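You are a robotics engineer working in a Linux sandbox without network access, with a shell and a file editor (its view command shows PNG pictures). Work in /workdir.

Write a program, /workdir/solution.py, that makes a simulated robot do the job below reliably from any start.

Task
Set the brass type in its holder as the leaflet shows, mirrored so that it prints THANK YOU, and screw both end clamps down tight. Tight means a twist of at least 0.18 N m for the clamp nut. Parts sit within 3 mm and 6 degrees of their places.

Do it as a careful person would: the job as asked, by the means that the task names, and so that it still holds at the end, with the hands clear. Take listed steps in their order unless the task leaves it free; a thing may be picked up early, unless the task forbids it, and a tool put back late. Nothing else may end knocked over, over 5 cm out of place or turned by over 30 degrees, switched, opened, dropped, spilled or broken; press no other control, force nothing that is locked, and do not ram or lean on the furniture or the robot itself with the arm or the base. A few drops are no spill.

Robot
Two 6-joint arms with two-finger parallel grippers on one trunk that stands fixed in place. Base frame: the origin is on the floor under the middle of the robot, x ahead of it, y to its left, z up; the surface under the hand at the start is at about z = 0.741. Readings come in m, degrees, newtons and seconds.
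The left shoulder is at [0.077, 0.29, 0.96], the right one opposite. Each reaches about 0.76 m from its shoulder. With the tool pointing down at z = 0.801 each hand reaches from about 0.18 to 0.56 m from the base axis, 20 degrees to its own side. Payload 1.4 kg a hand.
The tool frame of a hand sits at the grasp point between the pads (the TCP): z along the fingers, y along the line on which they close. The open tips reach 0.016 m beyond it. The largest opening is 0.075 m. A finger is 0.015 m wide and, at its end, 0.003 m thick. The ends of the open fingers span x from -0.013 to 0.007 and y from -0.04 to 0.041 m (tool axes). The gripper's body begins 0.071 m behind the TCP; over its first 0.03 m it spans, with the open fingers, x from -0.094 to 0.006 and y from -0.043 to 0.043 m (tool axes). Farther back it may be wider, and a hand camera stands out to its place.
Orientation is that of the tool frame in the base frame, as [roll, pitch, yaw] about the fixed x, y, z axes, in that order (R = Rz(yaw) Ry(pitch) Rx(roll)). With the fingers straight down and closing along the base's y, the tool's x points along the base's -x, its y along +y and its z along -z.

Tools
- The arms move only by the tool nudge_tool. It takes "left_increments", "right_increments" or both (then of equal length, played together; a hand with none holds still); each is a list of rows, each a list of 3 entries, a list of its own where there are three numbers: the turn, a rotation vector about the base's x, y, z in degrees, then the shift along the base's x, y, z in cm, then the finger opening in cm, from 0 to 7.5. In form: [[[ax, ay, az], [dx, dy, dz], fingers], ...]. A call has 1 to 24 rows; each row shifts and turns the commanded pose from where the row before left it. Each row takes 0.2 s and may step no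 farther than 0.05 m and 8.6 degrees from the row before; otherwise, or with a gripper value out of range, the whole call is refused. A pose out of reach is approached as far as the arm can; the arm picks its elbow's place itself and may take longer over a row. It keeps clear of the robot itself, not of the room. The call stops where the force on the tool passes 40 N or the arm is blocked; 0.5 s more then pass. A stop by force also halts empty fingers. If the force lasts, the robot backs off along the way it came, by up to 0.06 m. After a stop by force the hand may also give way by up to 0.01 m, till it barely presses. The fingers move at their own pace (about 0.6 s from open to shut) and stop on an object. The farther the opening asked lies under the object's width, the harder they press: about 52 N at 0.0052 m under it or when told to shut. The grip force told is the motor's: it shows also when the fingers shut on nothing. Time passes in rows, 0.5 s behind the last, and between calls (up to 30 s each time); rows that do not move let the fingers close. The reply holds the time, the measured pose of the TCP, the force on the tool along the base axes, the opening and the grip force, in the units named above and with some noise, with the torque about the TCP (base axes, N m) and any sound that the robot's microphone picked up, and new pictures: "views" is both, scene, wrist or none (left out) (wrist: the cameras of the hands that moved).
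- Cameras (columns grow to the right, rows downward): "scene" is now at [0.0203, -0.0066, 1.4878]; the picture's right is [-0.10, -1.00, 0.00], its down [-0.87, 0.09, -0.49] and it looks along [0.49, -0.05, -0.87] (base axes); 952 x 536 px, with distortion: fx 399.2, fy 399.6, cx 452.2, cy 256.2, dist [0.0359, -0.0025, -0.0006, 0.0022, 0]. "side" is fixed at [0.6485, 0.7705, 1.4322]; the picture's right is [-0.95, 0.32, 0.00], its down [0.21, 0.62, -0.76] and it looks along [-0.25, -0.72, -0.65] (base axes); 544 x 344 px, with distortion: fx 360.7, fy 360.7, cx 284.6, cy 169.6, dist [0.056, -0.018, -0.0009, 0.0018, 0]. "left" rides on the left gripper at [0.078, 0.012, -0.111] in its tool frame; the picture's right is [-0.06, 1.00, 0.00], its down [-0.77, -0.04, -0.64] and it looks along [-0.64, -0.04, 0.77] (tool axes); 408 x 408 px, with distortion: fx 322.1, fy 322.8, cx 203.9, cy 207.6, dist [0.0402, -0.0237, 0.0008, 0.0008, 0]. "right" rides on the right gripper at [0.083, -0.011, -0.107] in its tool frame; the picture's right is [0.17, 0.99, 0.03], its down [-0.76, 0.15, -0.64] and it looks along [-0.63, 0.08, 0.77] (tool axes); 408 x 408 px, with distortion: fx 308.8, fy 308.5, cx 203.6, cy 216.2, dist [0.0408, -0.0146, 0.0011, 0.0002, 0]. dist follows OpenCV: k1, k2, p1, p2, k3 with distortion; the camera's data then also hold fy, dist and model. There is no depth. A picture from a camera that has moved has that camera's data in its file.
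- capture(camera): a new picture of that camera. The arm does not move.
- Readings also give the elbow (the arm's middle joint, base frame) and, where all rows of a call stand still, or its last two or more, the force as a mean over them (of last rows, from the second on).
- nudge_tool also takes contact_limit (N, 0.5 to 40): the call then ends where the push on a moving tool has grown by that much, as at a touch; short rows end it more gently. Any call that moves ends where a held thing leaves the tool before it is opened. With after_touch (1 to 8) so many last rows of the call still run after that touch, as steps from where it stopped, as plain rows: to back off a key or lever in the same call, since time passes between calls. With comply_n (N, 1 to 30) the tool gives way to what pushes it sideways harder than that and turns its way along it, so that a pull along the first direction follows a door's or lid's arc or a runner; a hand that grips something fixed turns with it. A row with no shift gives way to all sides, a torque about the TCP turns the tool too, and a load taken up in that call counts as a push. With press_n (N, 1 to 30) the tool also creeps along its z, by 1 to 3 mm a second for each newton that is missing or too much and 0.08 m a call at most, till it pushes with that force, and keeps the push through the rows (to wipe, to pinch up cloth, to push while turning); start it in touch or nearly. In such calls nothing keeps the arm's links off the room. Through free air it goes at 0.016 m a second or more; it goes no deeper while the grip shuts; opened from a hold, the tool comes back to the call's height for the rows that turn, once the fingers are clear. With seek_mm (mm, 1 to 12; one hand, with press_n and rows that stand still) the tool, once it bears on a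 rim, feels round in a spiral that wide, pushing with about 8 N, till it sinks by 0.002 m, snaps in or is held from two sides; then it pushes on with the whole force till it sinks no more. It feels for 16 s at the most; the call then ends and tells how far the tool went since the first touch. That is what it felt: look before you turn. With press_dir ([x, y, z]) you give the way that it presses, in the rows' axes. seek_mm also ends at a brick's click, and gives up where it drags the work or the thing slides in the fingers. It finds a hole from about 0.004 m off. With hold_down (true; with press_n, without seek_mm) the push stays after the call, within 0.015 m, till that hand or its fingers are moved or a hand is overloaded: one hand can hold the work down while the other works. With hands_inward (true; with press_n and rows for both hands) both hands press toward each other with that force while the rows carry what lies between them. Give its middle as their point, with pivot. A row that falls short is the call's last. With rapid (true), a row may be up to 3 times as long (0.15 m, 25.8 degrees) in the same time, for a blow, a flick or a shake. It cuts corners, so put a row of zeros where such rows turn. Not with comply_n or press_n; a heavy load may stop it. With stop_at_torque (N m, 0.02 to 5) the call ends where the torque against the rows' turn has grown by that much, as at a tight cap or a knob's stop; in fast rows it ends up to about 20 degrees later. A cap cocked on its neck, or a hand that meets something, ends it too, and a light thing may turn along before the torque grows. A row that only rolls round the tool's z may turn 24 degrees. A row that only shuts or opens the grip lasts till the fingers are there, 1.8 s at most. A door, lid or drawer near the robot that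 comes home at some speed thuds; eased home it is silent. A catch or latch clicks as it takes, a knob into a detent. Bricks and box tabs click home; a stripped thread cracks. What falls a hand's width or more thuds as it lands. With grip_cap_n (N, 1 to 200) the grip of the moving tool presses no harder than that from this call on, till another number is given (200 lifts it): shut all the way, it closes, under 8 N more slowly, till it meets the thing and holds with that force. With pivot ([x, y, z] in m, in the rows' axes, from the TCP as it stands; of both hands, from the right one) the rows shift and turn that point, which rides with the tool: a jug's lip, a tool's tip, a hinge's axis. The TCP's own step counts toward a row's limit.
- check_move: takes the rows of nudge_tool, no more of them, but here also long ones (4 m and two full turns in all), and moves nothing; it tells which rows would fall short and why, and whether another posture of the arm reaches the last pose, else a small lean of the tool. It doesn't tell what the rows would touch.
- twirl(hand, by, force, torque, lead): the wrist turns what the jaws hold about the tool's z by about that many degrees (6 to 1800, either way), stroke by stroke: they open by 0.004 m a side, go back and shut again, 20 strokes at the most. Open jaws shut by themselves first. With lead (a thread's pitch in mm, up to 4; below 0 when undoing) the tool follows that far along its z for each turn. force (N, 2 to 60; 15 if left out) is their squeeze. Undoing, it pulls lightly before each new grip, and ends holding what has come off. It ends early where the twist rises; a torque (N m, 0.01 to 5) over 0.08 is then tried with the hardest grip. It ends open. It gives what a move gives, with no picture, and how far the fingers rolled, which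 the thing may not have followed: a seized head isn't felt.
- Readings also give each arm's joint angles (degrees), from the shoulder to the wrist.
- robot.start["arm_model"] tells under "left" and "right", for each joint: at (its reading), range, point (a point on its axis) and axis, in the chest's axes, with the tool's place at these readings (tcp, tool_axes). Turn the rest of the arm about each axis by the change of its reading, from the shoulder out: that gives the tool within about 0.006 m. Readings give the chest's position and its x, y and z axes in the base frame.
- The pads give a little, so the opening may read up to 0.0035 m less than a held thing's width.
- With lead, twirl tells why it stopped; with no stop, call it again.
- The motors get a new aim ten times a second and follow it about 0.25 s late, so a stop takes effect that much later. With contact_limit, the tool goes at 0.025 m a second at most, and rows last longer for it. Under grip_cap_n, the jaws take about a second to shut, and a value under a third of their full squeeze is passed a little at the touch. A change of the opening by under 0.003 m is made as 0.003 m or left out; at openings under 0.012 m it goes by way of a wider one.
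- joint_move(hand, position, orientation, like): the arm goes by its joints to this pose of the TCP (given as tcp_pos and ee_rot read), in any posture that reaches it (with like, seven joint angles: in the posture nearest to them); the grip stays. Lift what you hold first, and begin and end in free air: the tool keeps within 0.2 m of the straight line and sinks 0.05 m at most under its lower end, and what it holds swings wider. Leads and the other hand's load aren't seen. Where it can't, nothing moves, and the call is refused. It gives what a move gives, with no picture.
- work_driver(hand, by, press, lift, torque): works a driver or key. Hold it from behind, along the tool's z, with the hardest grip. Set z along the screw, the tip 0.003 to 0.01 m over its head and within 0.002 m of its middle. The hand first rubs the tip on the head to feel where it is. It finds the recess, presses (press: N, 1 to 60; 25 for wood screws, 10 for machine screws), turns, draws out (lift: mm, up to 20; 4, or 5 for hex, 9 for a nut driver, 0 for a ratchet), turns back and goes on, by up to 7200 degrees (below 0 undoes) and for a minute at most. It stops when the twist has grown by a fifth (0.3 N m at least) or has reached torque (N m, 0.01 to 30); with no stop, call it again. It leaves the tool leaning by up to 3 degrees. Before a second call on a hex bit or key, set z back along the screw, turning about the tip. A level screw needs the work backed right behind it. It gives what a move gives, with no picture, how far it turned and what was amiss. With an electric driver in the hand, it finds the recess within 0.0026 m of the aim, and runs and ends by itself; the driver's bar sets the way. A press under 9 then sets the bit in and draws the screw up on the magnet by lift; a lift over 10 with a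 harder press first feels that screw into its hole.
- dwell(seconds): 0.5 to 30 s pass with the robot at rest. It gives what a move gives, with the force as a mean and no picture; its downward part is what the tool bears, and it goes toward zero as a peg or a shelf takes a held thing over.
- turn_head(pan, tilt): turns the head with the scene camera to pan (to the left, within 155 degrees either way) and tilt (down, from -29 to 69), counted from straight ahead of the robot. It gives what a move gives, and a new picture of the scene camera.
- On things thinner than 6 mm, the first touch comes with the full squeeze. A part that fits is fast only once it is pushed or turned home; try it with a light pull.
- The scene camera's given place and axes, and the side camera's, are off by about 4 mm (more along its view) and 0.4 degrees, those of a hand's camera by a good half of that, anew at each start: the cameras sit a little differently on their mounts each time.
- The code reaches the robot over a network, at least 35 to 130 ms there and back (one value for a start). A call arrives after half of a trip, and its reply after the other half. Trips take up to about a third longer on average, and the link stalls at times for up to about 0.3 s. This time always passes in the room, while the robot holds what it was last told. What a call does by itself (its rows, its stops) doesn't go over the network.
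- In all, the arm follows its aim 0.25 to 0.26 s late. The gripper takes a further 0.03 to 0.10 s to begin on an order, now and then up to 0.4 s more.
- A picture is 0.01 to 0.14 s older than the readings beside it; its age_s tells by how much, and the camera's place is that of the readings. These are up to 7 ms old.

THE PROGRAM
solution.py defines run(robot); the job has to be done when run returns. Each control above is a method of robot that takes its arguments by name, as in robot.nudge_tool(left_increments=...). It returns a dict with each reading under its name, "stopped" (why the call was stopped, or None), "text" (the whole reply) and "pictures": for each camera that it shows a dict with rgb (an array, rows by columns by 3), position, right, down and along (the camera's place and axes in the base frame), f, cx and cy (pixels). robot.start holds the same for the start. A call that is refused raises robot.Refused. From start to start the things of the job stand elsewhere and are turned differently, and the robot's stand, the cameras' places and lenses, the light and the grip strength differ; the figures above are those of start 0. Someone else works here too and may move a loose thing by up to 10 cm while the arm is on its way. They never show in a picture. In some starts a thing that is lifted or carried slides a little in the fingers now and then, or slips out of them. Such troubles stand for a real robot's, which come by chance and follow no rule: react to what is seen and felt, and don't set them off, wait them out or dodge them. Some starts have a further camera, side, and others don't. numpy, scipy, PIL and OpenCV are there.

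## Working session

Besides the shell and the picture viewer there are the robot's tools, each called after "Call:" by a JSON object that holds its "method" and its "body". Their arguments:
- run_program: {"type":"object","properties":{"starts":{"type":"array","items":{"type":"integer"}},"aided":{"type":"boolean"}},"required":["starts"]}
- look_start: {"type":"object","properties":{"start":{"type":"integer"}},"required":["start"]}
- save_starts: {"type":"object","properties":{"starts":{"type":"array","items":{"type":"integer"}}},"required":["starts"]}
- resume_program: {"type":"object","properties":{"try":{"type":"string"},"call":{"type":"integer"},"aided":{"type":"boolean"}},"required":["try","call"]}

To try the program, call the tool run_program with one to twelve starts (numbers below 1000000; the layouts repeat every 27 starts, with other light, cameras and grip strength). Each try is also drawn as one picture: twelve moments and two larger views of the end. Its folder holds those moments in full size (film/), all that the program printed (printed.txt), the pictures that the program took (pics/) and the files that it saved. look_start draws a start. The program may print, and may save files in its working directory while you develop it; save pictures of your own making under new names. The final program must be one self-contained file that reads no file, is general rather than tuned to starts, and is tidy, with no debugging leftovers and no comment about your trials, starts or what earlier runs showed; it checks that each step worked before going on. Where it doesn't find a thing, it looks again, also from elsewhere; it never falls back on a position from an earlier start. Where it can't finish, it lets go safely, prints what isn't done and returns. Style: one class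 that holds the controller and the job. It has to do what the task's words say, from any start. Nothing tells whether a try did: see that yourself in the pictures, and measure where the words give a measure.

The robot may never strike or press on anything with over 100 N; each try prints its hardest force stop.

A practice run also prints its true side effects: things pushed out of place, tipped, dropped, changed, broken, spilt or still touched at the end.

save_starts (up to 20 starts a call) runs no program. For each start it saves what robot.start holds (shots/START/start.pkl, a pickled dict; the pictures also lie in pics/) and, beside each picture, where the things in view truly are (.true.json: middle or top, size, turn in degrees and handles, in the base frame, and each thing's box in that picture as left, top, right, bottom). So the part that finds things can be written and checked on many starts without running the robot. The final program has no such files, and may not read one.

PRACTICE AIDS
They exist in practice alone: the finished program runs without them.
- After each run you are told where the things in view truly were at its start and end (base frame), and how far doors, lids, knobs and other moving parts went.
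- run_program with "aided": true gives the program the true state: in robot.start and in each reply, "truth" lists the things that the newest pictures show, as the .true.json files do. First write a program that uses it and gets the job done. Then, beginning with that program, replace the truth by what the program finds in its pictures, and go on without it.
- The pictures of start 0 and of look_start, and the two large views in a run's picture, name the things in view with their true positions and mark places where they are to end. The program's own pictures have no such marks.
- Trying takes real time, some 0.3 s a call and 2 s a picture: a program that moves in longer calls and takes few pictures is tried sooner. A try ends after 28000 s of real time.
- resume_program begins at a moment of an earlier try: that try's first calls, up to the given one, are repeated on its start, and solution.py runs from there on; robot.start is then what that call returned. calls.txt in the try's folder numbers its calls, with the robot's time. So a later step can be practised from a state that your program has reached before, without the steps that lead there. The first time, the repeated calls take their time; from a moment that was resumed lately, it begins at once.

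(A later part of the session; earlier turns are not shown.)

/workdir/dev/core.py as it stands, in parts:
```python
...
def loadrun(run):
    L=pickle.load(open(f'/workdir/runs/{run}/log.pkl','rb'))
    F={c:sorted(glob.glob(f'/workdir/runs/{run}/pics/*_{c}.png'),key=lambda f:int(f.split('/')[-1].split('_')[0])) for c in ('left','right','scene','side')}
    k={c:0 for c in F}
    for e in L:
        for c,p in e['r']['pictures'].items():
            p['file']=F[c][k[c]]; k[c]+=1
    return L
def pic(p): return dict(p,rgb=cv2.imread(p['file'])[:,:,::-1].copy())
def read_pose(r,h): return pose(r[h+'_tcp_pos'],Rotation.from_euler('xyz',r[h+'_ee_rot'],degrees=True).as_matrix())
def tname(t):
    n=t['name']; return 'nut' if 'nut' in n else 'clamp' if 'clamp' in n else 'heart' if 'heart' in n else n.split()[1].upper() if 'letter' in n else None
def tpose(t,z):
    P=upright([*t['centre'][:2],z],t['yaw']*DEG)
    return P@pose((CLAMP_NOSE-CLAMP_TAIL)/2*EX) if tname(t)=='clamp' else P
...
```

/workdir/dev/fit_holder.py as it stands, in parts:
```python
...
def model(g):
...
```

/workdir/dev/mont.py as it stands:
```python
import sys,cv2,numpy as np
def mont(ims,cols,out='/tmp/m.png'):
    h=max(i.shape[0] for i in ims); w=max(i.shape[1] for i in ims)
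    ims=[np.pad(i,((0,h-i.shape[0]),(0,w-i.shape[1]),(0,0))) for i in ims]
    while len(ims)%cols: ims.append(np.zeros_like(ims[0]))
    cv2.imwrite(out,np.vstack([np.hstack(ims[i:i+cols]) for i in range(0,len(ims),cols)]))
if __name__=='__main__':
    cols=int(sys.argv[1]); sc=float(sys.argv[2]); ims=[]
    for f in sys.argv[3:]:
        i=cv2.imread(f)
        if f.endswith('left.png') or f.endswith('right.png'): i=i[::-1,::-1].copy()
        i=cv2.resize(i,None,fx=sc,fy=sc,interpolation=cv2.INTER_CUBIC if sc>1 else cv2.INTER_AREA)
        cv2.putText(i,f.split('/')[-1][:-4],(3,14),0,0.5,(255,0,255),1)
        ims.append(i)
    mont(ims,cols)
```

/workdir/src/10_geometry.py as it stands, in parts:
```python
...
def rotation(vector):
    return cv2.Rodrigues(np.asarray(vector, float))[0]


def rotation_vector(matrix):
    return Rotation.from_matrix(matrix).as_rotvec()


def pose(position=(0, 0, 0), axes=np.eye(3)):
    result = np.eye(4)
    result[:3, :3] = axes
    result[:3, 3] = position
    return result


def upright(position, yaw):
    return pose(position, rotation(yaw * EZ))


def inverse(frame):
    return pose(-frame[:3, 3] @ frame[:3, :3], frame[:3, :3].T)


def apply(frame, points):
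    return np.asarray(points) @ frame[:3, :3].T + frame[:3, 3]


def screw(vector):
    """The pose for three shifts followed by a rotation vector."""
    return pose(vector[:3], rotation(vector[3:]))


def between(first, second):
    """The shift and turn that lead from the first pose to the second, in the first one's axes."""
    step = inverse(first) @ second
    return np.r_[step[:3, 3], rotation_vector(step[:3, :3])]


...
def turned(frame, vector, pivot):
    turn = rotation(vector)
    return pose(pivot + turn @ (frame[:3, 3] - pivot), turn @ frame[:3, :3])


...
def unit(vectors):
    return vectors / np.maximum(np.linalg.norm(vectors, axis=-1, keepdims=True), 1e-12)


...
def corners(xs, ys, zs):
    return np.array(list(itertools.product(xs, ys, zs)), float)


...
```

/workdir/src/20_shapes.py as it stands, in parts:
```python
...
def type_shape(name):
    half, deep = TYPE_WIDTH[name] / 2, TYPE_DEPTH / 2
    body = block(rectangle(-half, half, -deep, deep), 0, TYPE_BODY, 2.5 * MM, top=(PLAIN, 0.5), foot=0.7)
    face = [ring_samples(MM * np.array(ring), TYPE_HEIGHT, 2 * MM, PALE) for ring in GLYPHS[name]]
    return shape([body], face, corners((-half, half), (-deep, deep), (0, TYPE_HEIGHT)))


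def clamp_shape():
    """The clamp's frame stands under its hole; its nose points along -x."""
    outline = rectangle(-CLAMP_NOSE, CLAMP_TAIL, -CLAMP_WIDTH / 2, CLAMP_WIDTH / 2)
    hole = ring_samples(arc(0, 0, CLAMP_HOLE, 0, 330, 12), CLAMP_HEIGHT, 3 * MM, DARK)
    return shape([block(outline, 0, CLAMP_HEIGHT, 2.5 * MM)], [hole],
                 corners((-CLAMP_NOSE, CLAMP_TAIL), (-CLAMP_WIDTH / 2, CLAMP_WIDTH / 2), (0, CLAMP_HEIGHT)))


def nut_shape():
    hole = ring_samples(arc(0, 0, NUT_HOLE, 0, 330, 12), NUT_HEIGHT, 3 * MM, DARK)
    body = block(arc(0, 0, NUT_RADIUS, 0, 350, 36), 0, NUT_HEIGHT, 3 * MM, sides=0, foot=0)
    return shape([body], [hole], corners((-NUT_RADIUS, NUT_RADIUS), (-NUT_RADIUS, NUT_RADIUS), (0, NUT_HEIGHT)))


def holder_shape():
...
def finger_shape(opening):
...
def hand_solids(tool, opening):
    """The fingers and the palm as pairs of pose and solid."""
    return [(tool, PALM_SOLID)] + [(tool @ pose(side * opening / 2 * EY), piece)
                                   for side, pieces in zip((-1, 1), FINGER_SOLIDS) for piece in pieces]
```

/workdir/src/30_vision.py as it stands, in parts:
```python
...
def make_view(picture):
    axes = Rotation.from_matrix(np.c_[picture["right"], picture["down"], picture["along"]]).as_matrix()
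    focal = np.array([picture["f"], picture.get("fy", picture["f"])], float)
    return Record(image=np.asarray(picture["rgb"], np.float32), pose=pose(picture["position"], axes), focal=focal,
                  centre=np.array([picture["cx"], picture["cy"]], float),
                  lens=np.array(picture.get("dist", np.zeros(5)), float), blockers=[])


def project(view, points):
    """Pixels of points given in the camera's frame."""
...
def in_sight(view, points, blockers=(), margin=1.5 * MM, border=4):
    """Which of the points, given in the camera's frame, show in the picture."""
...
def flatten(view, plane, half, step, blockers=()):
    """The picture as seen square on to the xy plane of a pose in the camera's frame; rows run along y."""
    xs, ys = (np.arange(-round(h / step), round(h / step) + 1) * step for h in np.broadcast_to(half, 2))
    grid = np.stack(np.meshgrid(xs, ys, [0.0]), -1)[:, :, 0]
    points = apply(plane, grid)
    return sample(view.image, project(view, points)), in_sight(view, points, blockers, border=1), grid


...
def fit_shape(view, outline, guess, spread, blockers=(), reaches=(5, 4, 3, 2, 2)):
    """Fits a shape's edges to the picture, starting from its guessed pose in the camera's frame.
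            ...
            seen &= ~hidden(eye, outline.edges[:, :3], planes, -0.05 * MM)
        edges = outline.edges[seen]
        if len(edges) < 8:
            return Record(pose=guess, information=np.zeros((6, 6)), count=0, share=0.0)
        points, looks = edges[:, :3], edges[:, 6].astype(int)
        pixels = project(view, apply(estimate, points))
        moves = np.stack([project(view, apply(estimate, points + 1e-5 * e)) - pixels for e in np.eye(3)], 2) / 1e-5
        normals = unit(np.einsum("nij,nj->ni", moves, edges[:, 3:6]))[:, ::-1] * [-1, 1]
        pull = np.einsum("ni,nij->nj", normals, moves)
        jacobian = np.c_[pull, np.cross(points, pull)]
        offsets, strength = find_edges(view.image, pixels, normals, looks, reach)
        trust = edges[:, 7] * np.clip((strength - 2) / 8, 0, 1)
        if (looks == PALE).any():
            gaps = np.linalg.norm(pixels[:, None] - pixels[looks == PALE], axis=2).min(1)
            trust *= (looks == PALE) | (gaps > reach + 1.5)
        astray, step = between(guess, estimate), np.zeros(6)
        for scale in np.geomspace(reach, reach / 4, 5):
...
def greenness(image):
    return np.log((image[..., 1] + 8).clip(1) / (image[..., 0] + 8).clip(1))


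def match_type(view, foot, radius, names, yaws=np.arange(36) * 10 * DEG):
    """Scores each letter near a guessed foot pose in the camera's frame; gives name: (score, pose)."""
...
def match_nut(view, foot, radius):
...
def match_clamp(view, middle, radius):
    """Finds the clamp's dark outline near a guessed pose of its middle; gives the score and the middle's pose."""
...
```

View /tmp/m.png

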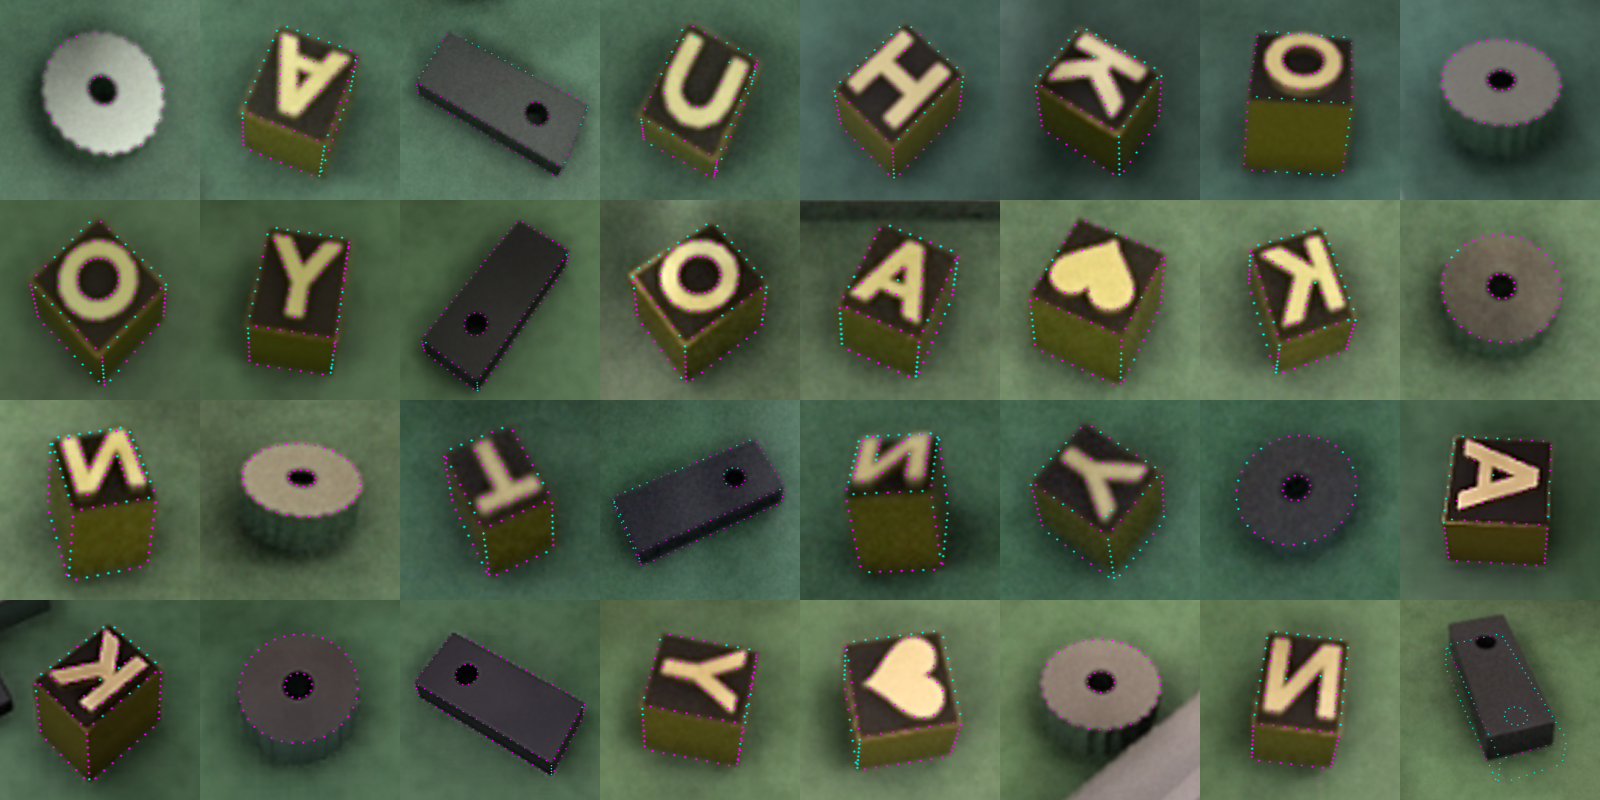

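```bash
cd /workdir; cat > src/40_arm.py <<'E'

# ---------------------------------------------------------------- arm kinematics

MOVING_JOINTS = [0, 1, 3, 4, 5, 6]


def make_chain(model, chest):
    """An arm's six joints in the base frame."""
    def rows(key):
        return np.array(model[key], float)[MOVING_JOINTS]

    axes = Rotation.from_matrix(np.transpose(model["tool_axes"])).as_matrix()
    return Record(zero=rows("at") * DEG, limits=rows("range") * DEG, points=apply(chest, rows("point")),
                  axes=unit(rows("axis")) @ chest[:3, :3].T, tool=chest @ pose(model["tcp"], axes))


def forward(chain, joints):
    """The tool's pose, its Jacobian in base axes and a point on each joint's axis."""
    frame, axes, points = np.eye(4), np.empty((6, 3)), np.empty((6, 3))
    for i in range(6):
        axes[i], points[i] = frame[:3, :3] @ chain.axes[i], apply(frame, chain.points[i])
        frame = turned(frame, axes[i] * (joints[i] - chain.zero[i]), points[i])
    tool = frame @ chain.tool
    return tool, np.vstack([np.cross(axes, tool[:3, 3] - points).T, axes.T]), points


def mismatch(tool, target):
    """The shift and turn from the tool to the target in base axes."""
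    return np.r_[target[:3, 3] - tool[:3, 3], rotation_vector(target[:3, :3] @ tool[:3, :3].T)]


def solve_joints(chain, target, seed):
    """The joint angles near the seed that give the pose, or None."""
    joints = np.array(seed, float)
    for _ in range(25):
        tool, jacobian, _ = forward(chain, joints)
        error = mismatch(tool, target)
        if np.abs(error).max() < 2e-6:
            return joints
        step = np.linalg.solve(jacobian.T @ jacobian + 1e-7 * np.eye(6), jacobian.T @ error)
        joints += step * min(1, 0.4 / np.abs(step).max())
    return None


def gravity_load(chain, joints):
    """The torque that the arm's weight puts on each joint, roughly."""
    tool, jacobian, points = forward(chain, joints)
    masses = ((1.2, points[2], 2), (0.9, points[3], 3), (0.5, points[4], 4), (0.7, apply(tool, [-0.04, 0, -0.1]), 6))
    load = np.zeros(6)
    for mass, place, carriers in masses:
        load[:carriers] += np.einsum("ji,ij->i", jacobian[3:], np.cross(place - points, -9.81 * mass * EZ))[:carriers]
    return load

E
cat > dev/t_meas.py <<'E'
from core import *
SH={n:type_shape(n) for n in ROW}; SH['clamp']=clamp_shape(); SH['nut']=nut_shape(); HS=holder_shape()
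HOLD={0:(.443,.012,-1.2),2:(.479,-.034,-1.1),12:(.549,.021,-6.8),19:(.5,.16,.7)}
D=[]
for s,runs in ((0,('005','006')),(2,('005','006')),(12,('006',)),(19,('006',))):
  for run in runs:
    L=loadrun(f'{run}_start{s}'); mount={}; T=[t for e in L[:4] for t in e['r']['truth'] if tname(t)]; T=list({tuple(t['centre']):t for t in T}.values())
    z=np.mean([[t['centre'][2]-t['size'][2]/2,t['foot_top_z'][0],t['foot_top_z'][1]-t['size'][2]] for t in T])
    if s==0 and run=='006': T=[t for t in T if tname(t)!='heart']
    H=upright([*HOLD[s][:2],z+PLATE_THICKNESS],(HOLD[s][2]-90)*DEG)
    CH={h:make_chain(L[0]['r']['arm_model'][h],pose(L[0]['r']['chest position'])) for h in ('left','right')}
    for e in L[1:]:
        for h,p in e['r']['pictures'].items():
            if h=='scene' or e['tag']=='finger': continue
            v=make_view(pic(p)); tool=inverse(v.pose)@read_pose(e['r'],h)
            if h not in mount: mount[h]=fit_shape(v,finger_shape(e['r'][h+'_width']),tool,np.diag([.002,.002,.003,.002,.002,.002])**2,reaches=(12,8,5,3,2,2)).pose
            v.blockers=hand_solids(mount[h],e['r'][h+'_width']); cam=v.pose@tool@inverse(mount[h]); M=[]
            for t in T:
                n=tname(t); P=tpose(t,z); G=inverse(cam)@P
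                if G[2,3]>.26 or in_sight(v,apply(G,SH[n].box)).sum()<7: continue
                if n=='nut': sc,G=match_nut(v,G,.026)
                elif n=='clamp':
                    sc,G=match_clamp(v,G@pose(-(CLAMP_NOSE-CLAMP_TAIL)/2*EX),.026); C=[G@upright([0,0,0],a)@pose((CLAMP_NOSE-CLAMP_TAIL)/2*EX) for a in (0,np.pi)]; G=min(C,key=lambda c:abs(between(P,cam@c)[5]))
                else: sc,G=match_type(v,G,.026,[n],np.arange(-1,2)*5*DEG)[n]
                if sc<.65: continue
                f=fit_shape(v,SH[n],G,np.diag([.003,.003,.005,.05,.05,.1])**2)
                if f.share>.75: M.append((n,P,f))
            G=inverse(cam)@H
            if in_sight(v,apply(G,HS.edges[:,:3])).sum()>90:
                g=Record(**vars(v)); g.image=np.dstack([greenness(v.image).clip(-.6,.5)*150]*3); o=Record(edges=HS.edges[HS.edges[:,2]==0].copy(),solids=HS.solids); o.edges[:,6]=0
                f=fit_shape(g,o,G,np.diag([.012,.012,.008,.05,.05,.05])**2,reaches=(40,30,20,14,9,6))
                f=fit_shape(v,HS,f.pose,np.diag([.005,.005,.005,.03,.03,.03])**2)
                if f.share>.7 and f.count>80: M.append(('holder',H,f))
            q=solve_joints(CH[h],v.pose@tool,np.array(e['r'][h+'_joint angles'])[MOVING_JOINTS]*DEG)
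            D.append(dict(s=s,run=run,h=h,q=q,chain=CH[h],mount=mount[h],M=M,file=p['file'],p=p,w=e['r'][h+'_width'],qc=solve_joints(CH[h],pose(*e['cmd'][h]),q)))
pickle.dump(D,open('meas.pkl','wb')); print(len(D),sum(len(d['M']) for d in D),sum(m[0]=='holder' for d in D for m in d['M']))
E
cat > dev/t_armfit.py <<'E'
from core import *
from scipy.optimize import least_squares
D=[d for d in pickle.load(open('meas.pkl','rb')) if d['M']]
def whit(f,n):
    fl=np.diag([.0004,.0004,.0004,.012,.012,.012] if n!='holder' else [.0003,.0003,.0003,.002,.002,.002])**2
    I=f.information.copy()
    if n!='holder':
        ray=unit(inverse(f.pose)[:3,3]); fl[:3,:3]+=np.outer(ray,ray)*(.006*f.pose[2,3])**2
    if n=='nut': fl[5,5]=1e4
    I=I@np.linalg.inv(np.eye(6)+fl@I); w,V=np.linalg.eigh((I+I.T)/2); return (V*np.sqrt(w.clip(0))).T
for d in D: d['W']=[whit(f,n) for n,P,f in d['M']]; d['load']=gravity_load(d['chain'],d['q'])
PLAY=np.array([.15,.15,.15,.2,.3,.25])*DEG
for mode in ('offset','flex','flex+tool'):
  print('=====',mode); tot=0;PL=[];RES={}
  for s in (0,2,12,19):
    S=[d for d in D if d['s']==s]; sig=np.r_[np.tile(np.r_[[3*DEG]*6,np.array([0,.1,.1,.5,.5,0])*DEG*(mode!='offset')+1e-9,[.003 if 'tool' in mode else 1e-7]*3,[.002]*3],2),[.02,.02,.0004,.05]]
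    x=np.zeros(len(sig)); pl=np.zeros((len(S),6))
    def res(d,x,p):
        a=x[:18] if d['h']=='left' else x[18:36]; cam=forward(d['chain'],d['q']+a[:6]+a[6:12]*d['load']+p)[0]@screw(a[12:])@inverse(d['mount'])
        return np.concatenate([W@between(f.pose,inverse(cam)@(P if n!='holder' else P@upright(x[36:39],x[39]))) for (n,P,f),W in zip(d['M'],d['W'])])
    for it in range(5):
        A=np.diag(1/sig**2); b=-x/sig**2; keep=[]; chi=0
        for d,p in zip(S,pl):
            r=res(d,x,p); Jx=np.zeros((len(r),len(x)))
            for k in list(range(18) if d['h']=='left' else range(18,36))+[36,37,38,39]: Jx[:,k]=(res(d,x+1e-6*np.eye(len(x))[k],p)-r)/1e-6
            Jp=Jx[:,:6] if d['h']=='left' else Jx[:,18:24]
            w=np.repeat(1/(1+(r.reshape(-1,6)**2).sum(1)/(30 if it>1 else 1e5)),6); chi+=(30*np.log1p((r.reshape(-1,6)**2).sum(1)/30)).sum()+((p/PLAY)**2).sum()
            Hp=np.linalg.inv(Jp.T*w@Jp+np.diag(1/PLAY**2)); C=Jx.T*w@Jp; bp=-Jp.T@(w*r)-p/PLAY**2
            A+=Jx.T*w@Jx-C@Hp@C.T; b+=-Jx.T@(w*r)-C@Hp@bp; keep.append((Hp,C,bp))
        dx=np.linalg.solve(A,b); x+=dx
        for p,(Hp,C,bp) in zip(pl,keep): p+=Hp@(bp-C.T@dx)
    print(s,'chi',round(chi),'n',sum(len(d['M']) for d in S)*6,'holder',x[36:]*1e3)
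    for a in (x[:18],x[18:36]): print('   off',(a[:6]/DEG).round(2),'flex',(a[7:11]/DEG).round(3),'tool',(a[12:15]*1e3).round(1),'play',(pl.std(0)/DEG).round(2))
    for d,p in zip(S,pl):
        a=x[:18] if d['h']=='left' else x[18:36]; d['cam']=forward(d['chain'],d['q']+a[:6]+a[6:12]*d['load']+p)[0]@screw(a[12:])@inverse(d['mount']); d['play']=p; d['dH']=upright(x[36:39],x[39])
        for n,P,f in d['M']:
            if n!='holder': RES.setdefault(n,[]).append(np.linalg.norm(f.pose[:3,3])/np.linalg.norm((inverse(d['cam'])@P)[:3,3])-1)
  print({k:(round(np.median(v)*100,2).item(),round(np.std(v)*100,2).item()) for k,v in RES.items()})
  if mode=='flex': pickle.dump(D,open('meas2.pkl','wb'))
print(np.mean([d['load'] for d in D],0),np.std([d['load'] for d in D],0))
E
cd dev; time python3 t_meas.py; time python3 t_armfit.py
```

```text
243 464 133
===== offset
0 chi 1205 n 864 holder [-1.9503 -0.6397  1.1928  8.3799]
   off [-0.17  1.62 -2.11  2.21  0.83 -3.05] flex [-0. -0.  0. -0.] tool [ 0. -0. -0.] play [0.2  0.1  0.1  0.12 0.35 0.12]
   off [-1.23  0.95 -0.85  1.7  -1.64 -2.58] flex [-0. -0.  0. -0.] tool [ 0.  0. -0.] play [0.2  0.1  0.1  0.12 0.35 0.12]
2 chi 1238 n 1260 holder [ 5.5996  3.113   0.8604 11.0787]
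   off [ 0.45 -0.83  1.55 -1.8   0.65 -1.27] flex [0. 0. 0. 0.] tool [-0.  0. -0.] play [0.19 0.1  0.08 0.13 0.33 0.12]
   off [-0.24  1.38 -1.86  2.16  0.56 -0.87] flex [-0. -0.  0. -0.] tool [ 0.  0. -0.] play [0.19 0.1  0.08 0.13 0.33 0.12]
12 chi 894 n 360 holder [ 6.1718 -4.0355  0.4811 27.4844]
   off [ 0.02  3.17 -5.47  5.64  1.65  0.09] flex [-0. -0. -0.  0.] tool [ 0. -0. -0.] play [0.37 0.2  0.16 0.17 0.62 0.15]
   off [ 0.9  -2.89  5.12 -5.55  1.24 -1.89] flex [0. 0. 0. 0.] tool [ 0.  0. -0.] play [0.37 0.2  0.16 0.17 0.62 0.15]
19 chi 811 n 300 holder [13.1735  3.4209  0.7799 15.1632]
   off [-0.45  3.   -4.76  5.59 -0.13  0.44] flex [-0. -0.  0.  0.] tool [ 0.  0. -0.] play [0.3  0.13 0.09 0.15 0.52 0.13]
   off [ 0.07  1.5  -2.27  2.56  1.4   0.7 ] flex [-0.  0.  0.  0.] tool [ 0. -0. -0.] play [0.3  0.13 0.09 0.15 0.52 0.13]
{'nut': (0.19, 1.04), 'O': (2.08, 1.04), 'T': (0.73, 1.09), 'A': (0.54, 0.73), 'H': (1.56, 0.51), 'clamp': (2.13, 1.11), 'U': (1.08, 0.7), 'K': (0.67, 0.96), 'Y': (1.35, 0.8), 'N': (1.31, 0.48), 'heart': (0.93, 0.44)}
===== flex
0 chi 1180 n 864 holder [-1.9629 -0.6119  1.1865  8.4405]
   off [-0.17  1.9  -1.8   2.15  0.83 -3.04] flex [-0.016 -0.093  0.787 -0.146] tool [ 0. -0. -0.] play [0.2  0.1  0.08 0.11 0.35 0.12]
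   off [-1.22  1.84 -0.79  1.69 -1.63 -2.57] flex [-0.071 -0.034  0.418  0.013] tool [ 0.  0. -0.] play [0.2  0.1  0.08 0.11 0.35 0.12]
2 chi 1223 n 1260 holder [ 5.5912  3.1269  0.8377 11.1861]
   off [ 0.45 -1.07  1.22 -1.86  0.66 -1.26] flex [0.023 0.054 0.433 0.067] tool [-0.  0. -0.] play [0.19 0.09 0.07 0.12 0.33 0.12]
   off [-0.24  1.84 -1.27  2.12  0.56 -0.86] flex [-0.035 -0.131  0.432 -0.126] tool [ 0.  0. -0.] play [0.19 0.09 0.07 0.12 0.33 0.12]
12 chi 819 n 360 holder [ 6.2341 -4.0049  0.4248 26.8034]
   off [ 0.01  4.82 -5.41  5.99  1.61  0.06] flex [-0.118 -0.081 -0.186  0.534] tool [ 0. -0. -0.] play [0.36 0.11 0.1  0.14 0.62 0.14]
   off [ 0.88 -6.25  4.75 -5.68  1.18 -1.92] flex [0.27  0.1   0.008 0.026] tool [0. 0. 0.] play [0.36 0.11 0.1  0.14 0.62 0.14]
19 chi 776 n 300 holder [13.1466  3.401   0.6213 15.6627]
   off [-0.46  4.56 -4.7   5.53 -0.19  0.44] flex [-0.121 -0.043  0.482  0.453] tool [ 0.  0. -0.] play [0.3  0.09 0.08 0.13 0.52 0.13]
   off [ 0.07  3.15 -2.54  2.41  1.39  0.69] flex [-0.123  0.002  0.896  0.08 ] tool [ 0. -0. -0.] play [0.3  0.09 0.08 0.13 0.52 0.13]
{'nut': (0.18, 1.0), 'O': (2.06, 1.0), 'T': (0.73, 1.12), 'A': (0.6, 0.74), 'H': (1.53, 0.56), 'clamp': (2.04, 1.06), 'U': (1.12, 0.72), 'K': (0.65, 0.93), 'Y': (1.35, 0.81), 'N': (1.29, 0.45), 'heart': (1.12, 0.49)}
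===== flex+tool
0 chi 1148 n 864 holder [-1.9464 -0.5345  1.1808  8.1272]
   off [-0.14  3.26 -2.23  1.92  0.87 -3.04] flex [-0.073 -0.055  0.223 -0.131] tool [ 1.2 -0.2 -4.5] play [0.19 0.1  0.08 0.11 0.33 0.12]
   off [-1.25  2.22 -0.82  1.53 -1.62 -2.63] flex [-0.087 -0.035  0.363 -0.059] tool [ 0.2  0.5 -1.5] play [0.19 0.1  0.08 0.11 0.33 0.12]
2 chi 1189 n 1260 holder [ 5.5902  3.171   0.8197 11.494 ]
   off [ 0.45 -1.01  1.24 -1.9   0.66 -1.24] flex [0.019 0.059 0.392 0.059] tool [-0.1  0.1 -0.3] play [0.17 0.09 0.07 0.11 0.31 0.13]
   off [-0.25  2.8  -1.22  1.69  0.58 -0.94] flex [-0.072 -0.136  0.065 -0.404] tool [ 1.   0.5 -4.2] play [0.17 0.09 0.07 0.11 0.31 0.13]
12 chi 759 n 360 holder [ 6.3199 -4.1844  0.5678 25.309 ]
   off [-0.19  5.87 -5.31  5.35  1.61 -0.18] flex [-0.153 -0.071 -0.282  0.413] tool [ 0.  -1.5 -6. ] play [0.34 0.11 0.09 0.15 0.59 0.14]
   off [ 1.01 -5.93  3.86 -5.11  1.29 -1.75] flex [ 0.27   0.036  0.178 -0.049] tool [4.3 0.7 2. ] play [0.34 0.11 0.09 0.15 0.59 0.14]
19 chi 739 n 300 holder [12.856   3.2249  0.6974 16.074 ]
   off [-0.52  6.03 -5.43  5.6  -0.19  0.38] flex [-0.171 -0.103  0.23   0.296] tool [ 3.6 -0.6 -3. ] play [0.27 0.09 0.09 0.14 0.45 0.13]
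   off [ 0.13  3.64 -2.71  2.39  1.43  0.74] flex [-0.142 -0.01   0.753  0.019] tool [ 1.  -0.4 -1.3] play [0.27 0.09 0.09 0.14 0.45 0.13]
{'nut': (0.08, 1.03), 'O': (2.01, 1.0), 'T': (0.71, 1.1), 'A': (0.56, 0.77), 'H': (1.52, 0.56), 'clamp': (1.8, 1.13), 'U': (1.13, 0.72), 'K': (0.41, 0.87), 'Y': (1.33, 0.82), 'N': (1.22, 0.38), 'heart': (1.0, 0.51)}
[ 0.     11.657   5.2787  0.2914 -0.0066  0.0001] [0.     1.3507 0.3027 0.1742 0.0419 0.0013]
real	0m13.602s
user	0m13.562s
sys	0m0.192s

real	0m15.715s
user	0m15.839s
sys	0m0.052s
```

```bash
cd /workdir/dev; cat > t_play.py <<'E'
from core import *
D=pickle.load(open('meas2.pkl','rb'))
for s in (0,2,12,19):
  for h in ('left','right'):
    S=[d for d in D if d['s']==s and d['h']==h and d['qc'] is not None]
    P=np.array([d['play'] for d in S])/DEG; E=np.array([d['qc']-d['q'] for d in S])/DEG; G=np.array([d['load'] for d in S]); o=''
    for j in (0,1,2,3,4,5):
        A=np.c_[np.ones(len(S)),np.clip(E[:,j]/.3,-1,1),np.tanh(G[:,j]/.03) if j in (3,4) else 0*G[:,j]]; c=np.linalg.lstsq(A,P[:,j],rcond=None)[0]
        o+=f' |J{j+1} {P[:,j].std():.2f}>{(P[:,j]-A@c).std():.2f} d{c[1]:+.2f}'+(f' g{c[2]:+.2f}' if j in (3,4) else '')
    print(s,h[0],len(S),o)
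S=[d for d in D if d['s']==12 and d['h']=='left']
for d in S: print([m[0] for m in d['M']],(d['play']/DEG).round(2),((d['qc']-d['q'])/DEG).round(1),d['load'][3:5].round(2),[(between(f.pose,inverse(d['cam'])@P)[3:]/DEG).round(1) for n,P,f in d['M'] if n!='holder'][:1])
E
python3 t_play.py
cat > t_dims.py <<'E'
import core
from core import *
from scipy.optimize import least_squares
D=pickle.load(open('meas2.pkl','rb'))
def views(names):
    for d in D:
        for n,P,f in d['M']:
            if n in names and (d['s'] in (0,2) or len(d['M'])>1):
                v=make_view(pic(d['p'])); v.blockers=hand_solids(d['mount'],d['w']); yield n,v,inverse(d['cam'])@(P if n!='holder' else P@d['dH']),f
def dims(names,SH,basis,labels):
    A=0;b=0
    for n,v,G,f0 in views(names):
        f=fit_shape(v,SH[n],f0.pose,np.diag([.003,.003,.005,.05,.05,.1])**2,reaches=(3,2,2)); e,px,nr,off,w=f.debug; P=e[:,:3]
        ray=unit(inverse(G)[:3,3]); S=np.zeros((6,6)); S[:3,:3]=np.eye(3)*.003**2+0; S[:3,:3]-=np.outer(ray,ray)*(.003**2-.0008**2); S[3:,3:]=np.diag([.006,.006,.03 if n!='nut' else 1])**2
        pull=np.einsum('ni,nij->nj',nr,np.stack([project(v,apply(f.pose,P+1e-5*k))-project(v,apply(f.pose,P)) for k in np.eye(3)],2)/1e-5)
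        r=off-((project(v,apply(f.pose,P))-px)*nr).sum(1); Jp=np.c_[pull,np.cross(P,pull)]; Jd=np.einsum('nj,knj->nk',pull,basis(n,e)); w=w*.2
        Si=np.linalg.inv(S); Hp=np.linalg.inv(Jp.T*w@Jp+Si); C=Jd.T*w@Jp; bp=Jp.T@(w*r)-Si@between(G,f.pose)
        A=A+Jd.T*w@Jd-C@Hp@C.T; b=b+Jd.T@(w*r)-C@Hp@bp
    A=A+np.eye(len(A))*1e3; x=np.linalg.solve(A,b); print({l:(round(k*1e3,2).item(),round(s*1e3,2).item()) for l,k,s in zip(labels,x,np.sqrt(np.diag(np.linalg.inv(A))))})
def tb(n,e):
    P=e[:,:3]; body=(e[:,6]!=PALE)[:,None]; B=[]
    for m in ROW: B.append((m==n)*body*P*EX/TYPE_WIDTH[n])
    B+=[body*P*EY/TYPE_DEPTH,body*P*EZ/TYPE_BODY,~body*EZ*1.,~body*np.c_[e[:,4],-e[:,3],0*e[:,3]]]
    for m in ROW: B+=[(m==n)*~body*P*EX/.016,(m==n)*~body*P*EY/.016,(m==n)*~body*EX*1.,(m==n)*~body*EY*1.]
    return np.array(B)
dims(ROW,{n:type_shape(n) for n in ROW},tb,list(ROW)+['depth','body','height','bloom']+[m+k for m in ROW for k in ('.w','.h','.x','.y')])
def cb(n,e):
    P=e[:,:3]; hole=(e[:,6]==DARK)[:,None]
    return np.array([~hole*(P[:,:1]<-CLAMP_NOSE+1e-6)*-EX,~hole*(P[:,:1]>CLAMP_TAIL-1e-6)*EX,~hole*P*EY/CLAMP_WIDTH,P*EZ/CLAMP_HEIGHT,hole*P*[1,1,0]/CLAMP_HOLE])
dims(['clamp'],{'clamp':clamp_shape()},cb,'nose tail width height hole'.split())
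dims(['nut'],{'nut':nut_shape()},lambda n,e:np.array([(e[:,6:7]!=DARK)*e[:,:3]*[1,1,0]/NUT_RADIUS,(e[:,6:7]==DARK)*e[:,:3]*[1,1,0]/NUT_HOLE]),'radius hole'.split())
# holder: scale and studs
rat=[np.linalg.norm(apply(f.pose,f.debug[0][:,:3].mean(0)))/np.linalg.norm(apply(G,f.debug[0][:,:3].mean(0))) for n,v,G,f in views(['holder'])]; print('holder ratio',np.median(rat),np.std(rat))
ims=[]
for n,v,G,f in views(['holder']):
    for sx in (-1,1):
        c=f.pose@pose(sx*STUD_PLACE*EX); eye=inverse(c)[:3,3]; el=np.arctan2(eye[2],np.hypot(*eye[:2]))
        if el<52*DEG and np.linalg.norm(eye)<.19 and in_sight(v,apply(c,corners((-.005,.005),(-.005,.005),(0,.025)))).all():
            az=np.arctan2(eye[1],eye[0]); pl=c@pose([0,0,.012],rotation((az+np.pi/2)*EZ)@rotation(np.pi/2*EX))
            i=flatten(v,pl,(.01,.018),.0001)[0][::-1,:,::-1].clip(0,255).astype(np.uint8).copy()
            for k in range(0,361,50): i[k,::4]=(255,0,255)
            for k in (70,100,130): i[::4,k]=(255,0,255)
            cv2.putText(i,f'{sx} az{az/DEG:.0f} el{el/DEG:.0f}',(2,350),0,.5,(0,255,255)); ims.append(i)
print(len(ims)); mont(ims[::max(1,len(ims)//16)][:16],8)
E
python3 t_dims.py
```

```text
0 l 42  |J1 0.21>0.15 d-0.18 |J2 0.10>0.10 d-0.00 |J3 0.07>0.06 d+0.01 |J4 0.09>0.08 d-0.03 g+0.10 |J5 0.39>0.38 d-0.08 g-0.15 |J6 0.13>0.13 d-0.00
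0 r 41  |J1 0.19>0.13 d-0.17 |J2 0.10>0.10 d-0.02 |J3 0.10>0.10 d-0.01 |J4 0.12>0.12 d+0.03 g+0.09 |J5 0.30>0.28 d-0.11 g-0.11 |J6 0.10>0.10 d-0.02
2 l 37  |J1 0.10>0.07 d-0.12 |J2 0.08>0.08 d-0.00 |J3 0.04>0.03 d+0.01 |J4 0.10>0.08 d-0.05 g+0.06 |J5 0.13>0.12 d-0.05 g+0.00 |J6 0.10>0.10 d-0.01
2 r 49  |J1 0.23>0.19 d-0.18 |J2 0.10>0.09 d-0.03 |J3 0.09>0.09 d+0.02 |J4 0.13>0.12 d-0.04 g+0.13 |J5 0.42>0.42 d-0.05 g-0.11 |J6 0.13>0.12 d-0.05
12 l 17  |J1 0.33>0.26 d-0.35 |J2 0.12>0.12 d-0.03 |J3 0.11>0.10 d+0.04 |J4 0.13>0.10 d-0.09 g-15810.24 |J5 0.64>0.61 d-0.06 g+0.30 |J6 0.15>0.15 d-0.00
12 r 15  |J1 0.39>0.39 d-0.14 |J2 0.10>0.10 d-0.03 |J3 0.10>0.09 d-0.03 |J4 0.16>0.16 d+0.01 g-5437.13 |J5 0.60>0.56 d+0.21 g+0.40 |J6 0.13>0.10 d-0.08
19 l 17  |J1 0.38>0.36 d-0.21 |J2 0.09>0.09 d+0.02 |J3 0.09>0.09 d+0.03 |J4 0.15>0.15 d+0.01 g-10984.53 |J5 0.68>0.61 d+0.07 g+0.53 |J6 0.16>0.15 d-0.04
19 r 14  |J1 0.12>0.09 d-0.12 |J2 0.09>0.08 d+0.05 |J3 0.04>0.04 d-0.01 |J4 0.08>0.07 d+0.03 g+31855.28 |J5 0.20>0.19 d-0.02 g+0.10 |J6 0.09>0.09 d-0.02
['clamp', 'holder'] [-0.39  0.2   0.13  0.04  0.32 -0.01] [ 0.1  1.1 -1.  -0.1 -0.4 -0.5] [0.4  0.06] [array([-1.1, -0.3, -0.9])]
['T', 'A', 'clamp', 'holder'] [-0.35  0.12  0.03 -0.05  0.41 -0.19] [ 0.1  0.8 -0.7  0.5  0.2  0.4] [ 0.41 -0.  ] [array([-0.2,  0.6, -0.4])]
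['T', 'clamp', 'holder'] [-0.08  0.13 -0.04 -0.04  0.28 -0.22] [-0.2  0.3 -0.2  0.3  0.4  0.4] [ 0.33 -0.04] [array([-0.3, -0.2, -1.2])]
['T'] [-0.33 -0.11 -0.04  0.03  0.62  0.  ] [-0.   1.3 -1.5  0.9 -0.4 -0.4] [0.21 0.01] [array([ 0.3,  1.7, -2. ])]
['T', 'A'] [-0.54  0.23  0.24  0.22  1.05 -0.05] [ 0.2 -1.1  0.2 -0.3 -0.6 -0.5] [ 0.23 -0.  ] [array([-0.1, -0.5, -0.2])]
['T', 'clamp', 'holder'] [ 0.1  -0.22 -0.12  0.   -0.   -0.35] [-0.2  1.1 -1.2  1.   0.5  0.4] [ 0.26 -0.01] [array([ 0.4,  1. , -0.2])]
['T'] [-0.34  0.06  0.04  0.02  0.64 -0.1 ] [ 0.4 -1.1 -0.  -0.3 -0.2 -0.5] [ 0.4  -0.01] [array([-0.1, -0.7, -0.2])]
['A', 'clamp'] [-0.14  0.04  0.05  0.04  0.7  -0.11] [-0.1 -1.1  0.5 -0.6 -0.6 -0.7] [ 0.24 -0.  ] [array([1.6, 0.6, 1.2])]
['T', 'clamp'] [-0.42 -0.09 -0.06 -0.01  0.9  -0.05] [ 0.2  1.  -0.9  0.6  0.1 -0.4] [ 0.19 -0.02] [array([ 0.1, -0.1,  0.5])]
['N', 'U'] [ 0.35  0.04  0.01 -0.02 -0.63  0.18] [-0.1 -1.7  1.1 -0.7  0.1  0.2] [ 0.63 -0.09] [array([-1.7, -1. ,  0.4])]
['N', 'U'] [ 0.18  0.09  0.05  0.01 -0.41  0.14] [ 0.2  1.6 -2.3  1.5  0.7  0.4] [ 0.56 -0.19] [array([-1.5, -0.4,  1.8])]
['Y'] [ 0.16 -0.06  0.09  0.23 -0.32  0.02] [-0.2 -1.2  0.6 -0.6 -0.3 -0.3] [0.21 0.  ] [array([-1.2,  0.2, -0.7])]
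['Y'] [ 0.23  0.02  0.1   0.15 -0.51  0.13] [-0.2  0.7  0.4 -0.5  0.4  0.5] [0.27 0.  ] [array([-1.5, -0.3,  0.1])]
['N', 'U'] [ 0.23 -0.09 -0.12 -0.18 -0.5   0.12] [0.1 0.5 0.1 0.1 0.6 0.3] [ 0.45 -0.11] [array([-1.3, -0.2,  0.4])]
['N', 'U'] [ 0.39 -0.1  -0.05  0.01 -0.64  0.22] [-0.2  0.5  0.2 -0.4 -0.4 -0.5] [ 0.59 -0.01] [array([-1.4,  1. ,  0.3])]
['nut'] [ 0.44 -0.07 -0.09 -0.12 -0.89  0.08] [-0.2 -1.3  0.6  0.1 -0.5 -0.4] [ 0.2  -0.01] [array([-1.6, -0.1,  0.3])]
['nut'] [ 0.51 -0.17 -0.23 -0.32 -1.01  0.19] [-0.1  1.3 -1.5  1.3  0.   0.5] [ 0.23 -0.  ] [array([-2.2, -0.5,  0.3])]
{'T': (-0.1, 0.12), 'H': (-0.24, 0.11), 'A': (0.18, 0.1), 'N': (-0.03, 0.2), 'K': (0.2, 0.19), 'heart': (-0.1, 0.24), 'Y': (-0.3, 0.13), 'O': (-0.15, 0.11), 'U': (-0.08, 0.18), 'depth': (-0.13, 0.05), 'body': (-0.51, 0.09), 'height': (-0.47, 0.07), 'bloom': (-0.04, 0.02), 'T.w': (-0.19, 0.28), 'T.h': (-0.15, 0.19), 'T.x': (-0.06, 0.08), 'T.y': (0.03, 0.1), 'H.w': (-0.28, 0.1), 'H.h': (-0.07, 0.21), 'H.x': (-0.09, 0.07), 'H.y': (-0.17, 0.1), 'A.w': (0.34, 0.16), 'A.h': (0.06, 0.18), 'A.x': (-0.04, 0.06), 'A.y': (-0.05, 0.09), 'N.w': (0.05, 0.17), 'N.h': (0.03, 0.32), 'N.x': (-0.12, 0.13), 'N.y': (0.03, 0.17), 'K.w': (0.11, 0.29), 'K.h': (-0.03, 0.29), 'K.x': (0.14, 0.14), 'K.y': (-0.03, 0.16), 'heart.w': (-0.33, 0.27), 'heart.h': (-0.13, 0.33), 'heart.x': (0.1, 0.16), 'heart.y': (0.23, 0.16), 'Y.w': (0.0, 0.26), 'Y.h': (-0.23, 0.19), 'Y.x': (-0.03, 0.08), 'Y.y': (-0.03, 0.1), 'O.w': (-0.42, 0.12), 'O.h': (-0.22, 0.12), 'O.x': (-0.03, 0.07), 'O.y': (-0.04, 0.07), 'U.w': (-0.27, 0.19), 'U.h': (-0.07, 0.26), 'U.x': (0.01, 0.12), 'U.y': (-0.04, 0.14)}
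{'nose': (-0.52, 0.12), 'tail': (-0.18, 0.1), 'width': (-0.6, 0.06), 'height': (-0.32, 0.13), 'hole': (-0.2, 0.06)}
{'radius': (0.08, 0.03), 'hole': (-0.03, 0.06)}
holder ratio 0.9993112698380908 0.004644788968707874
1
```

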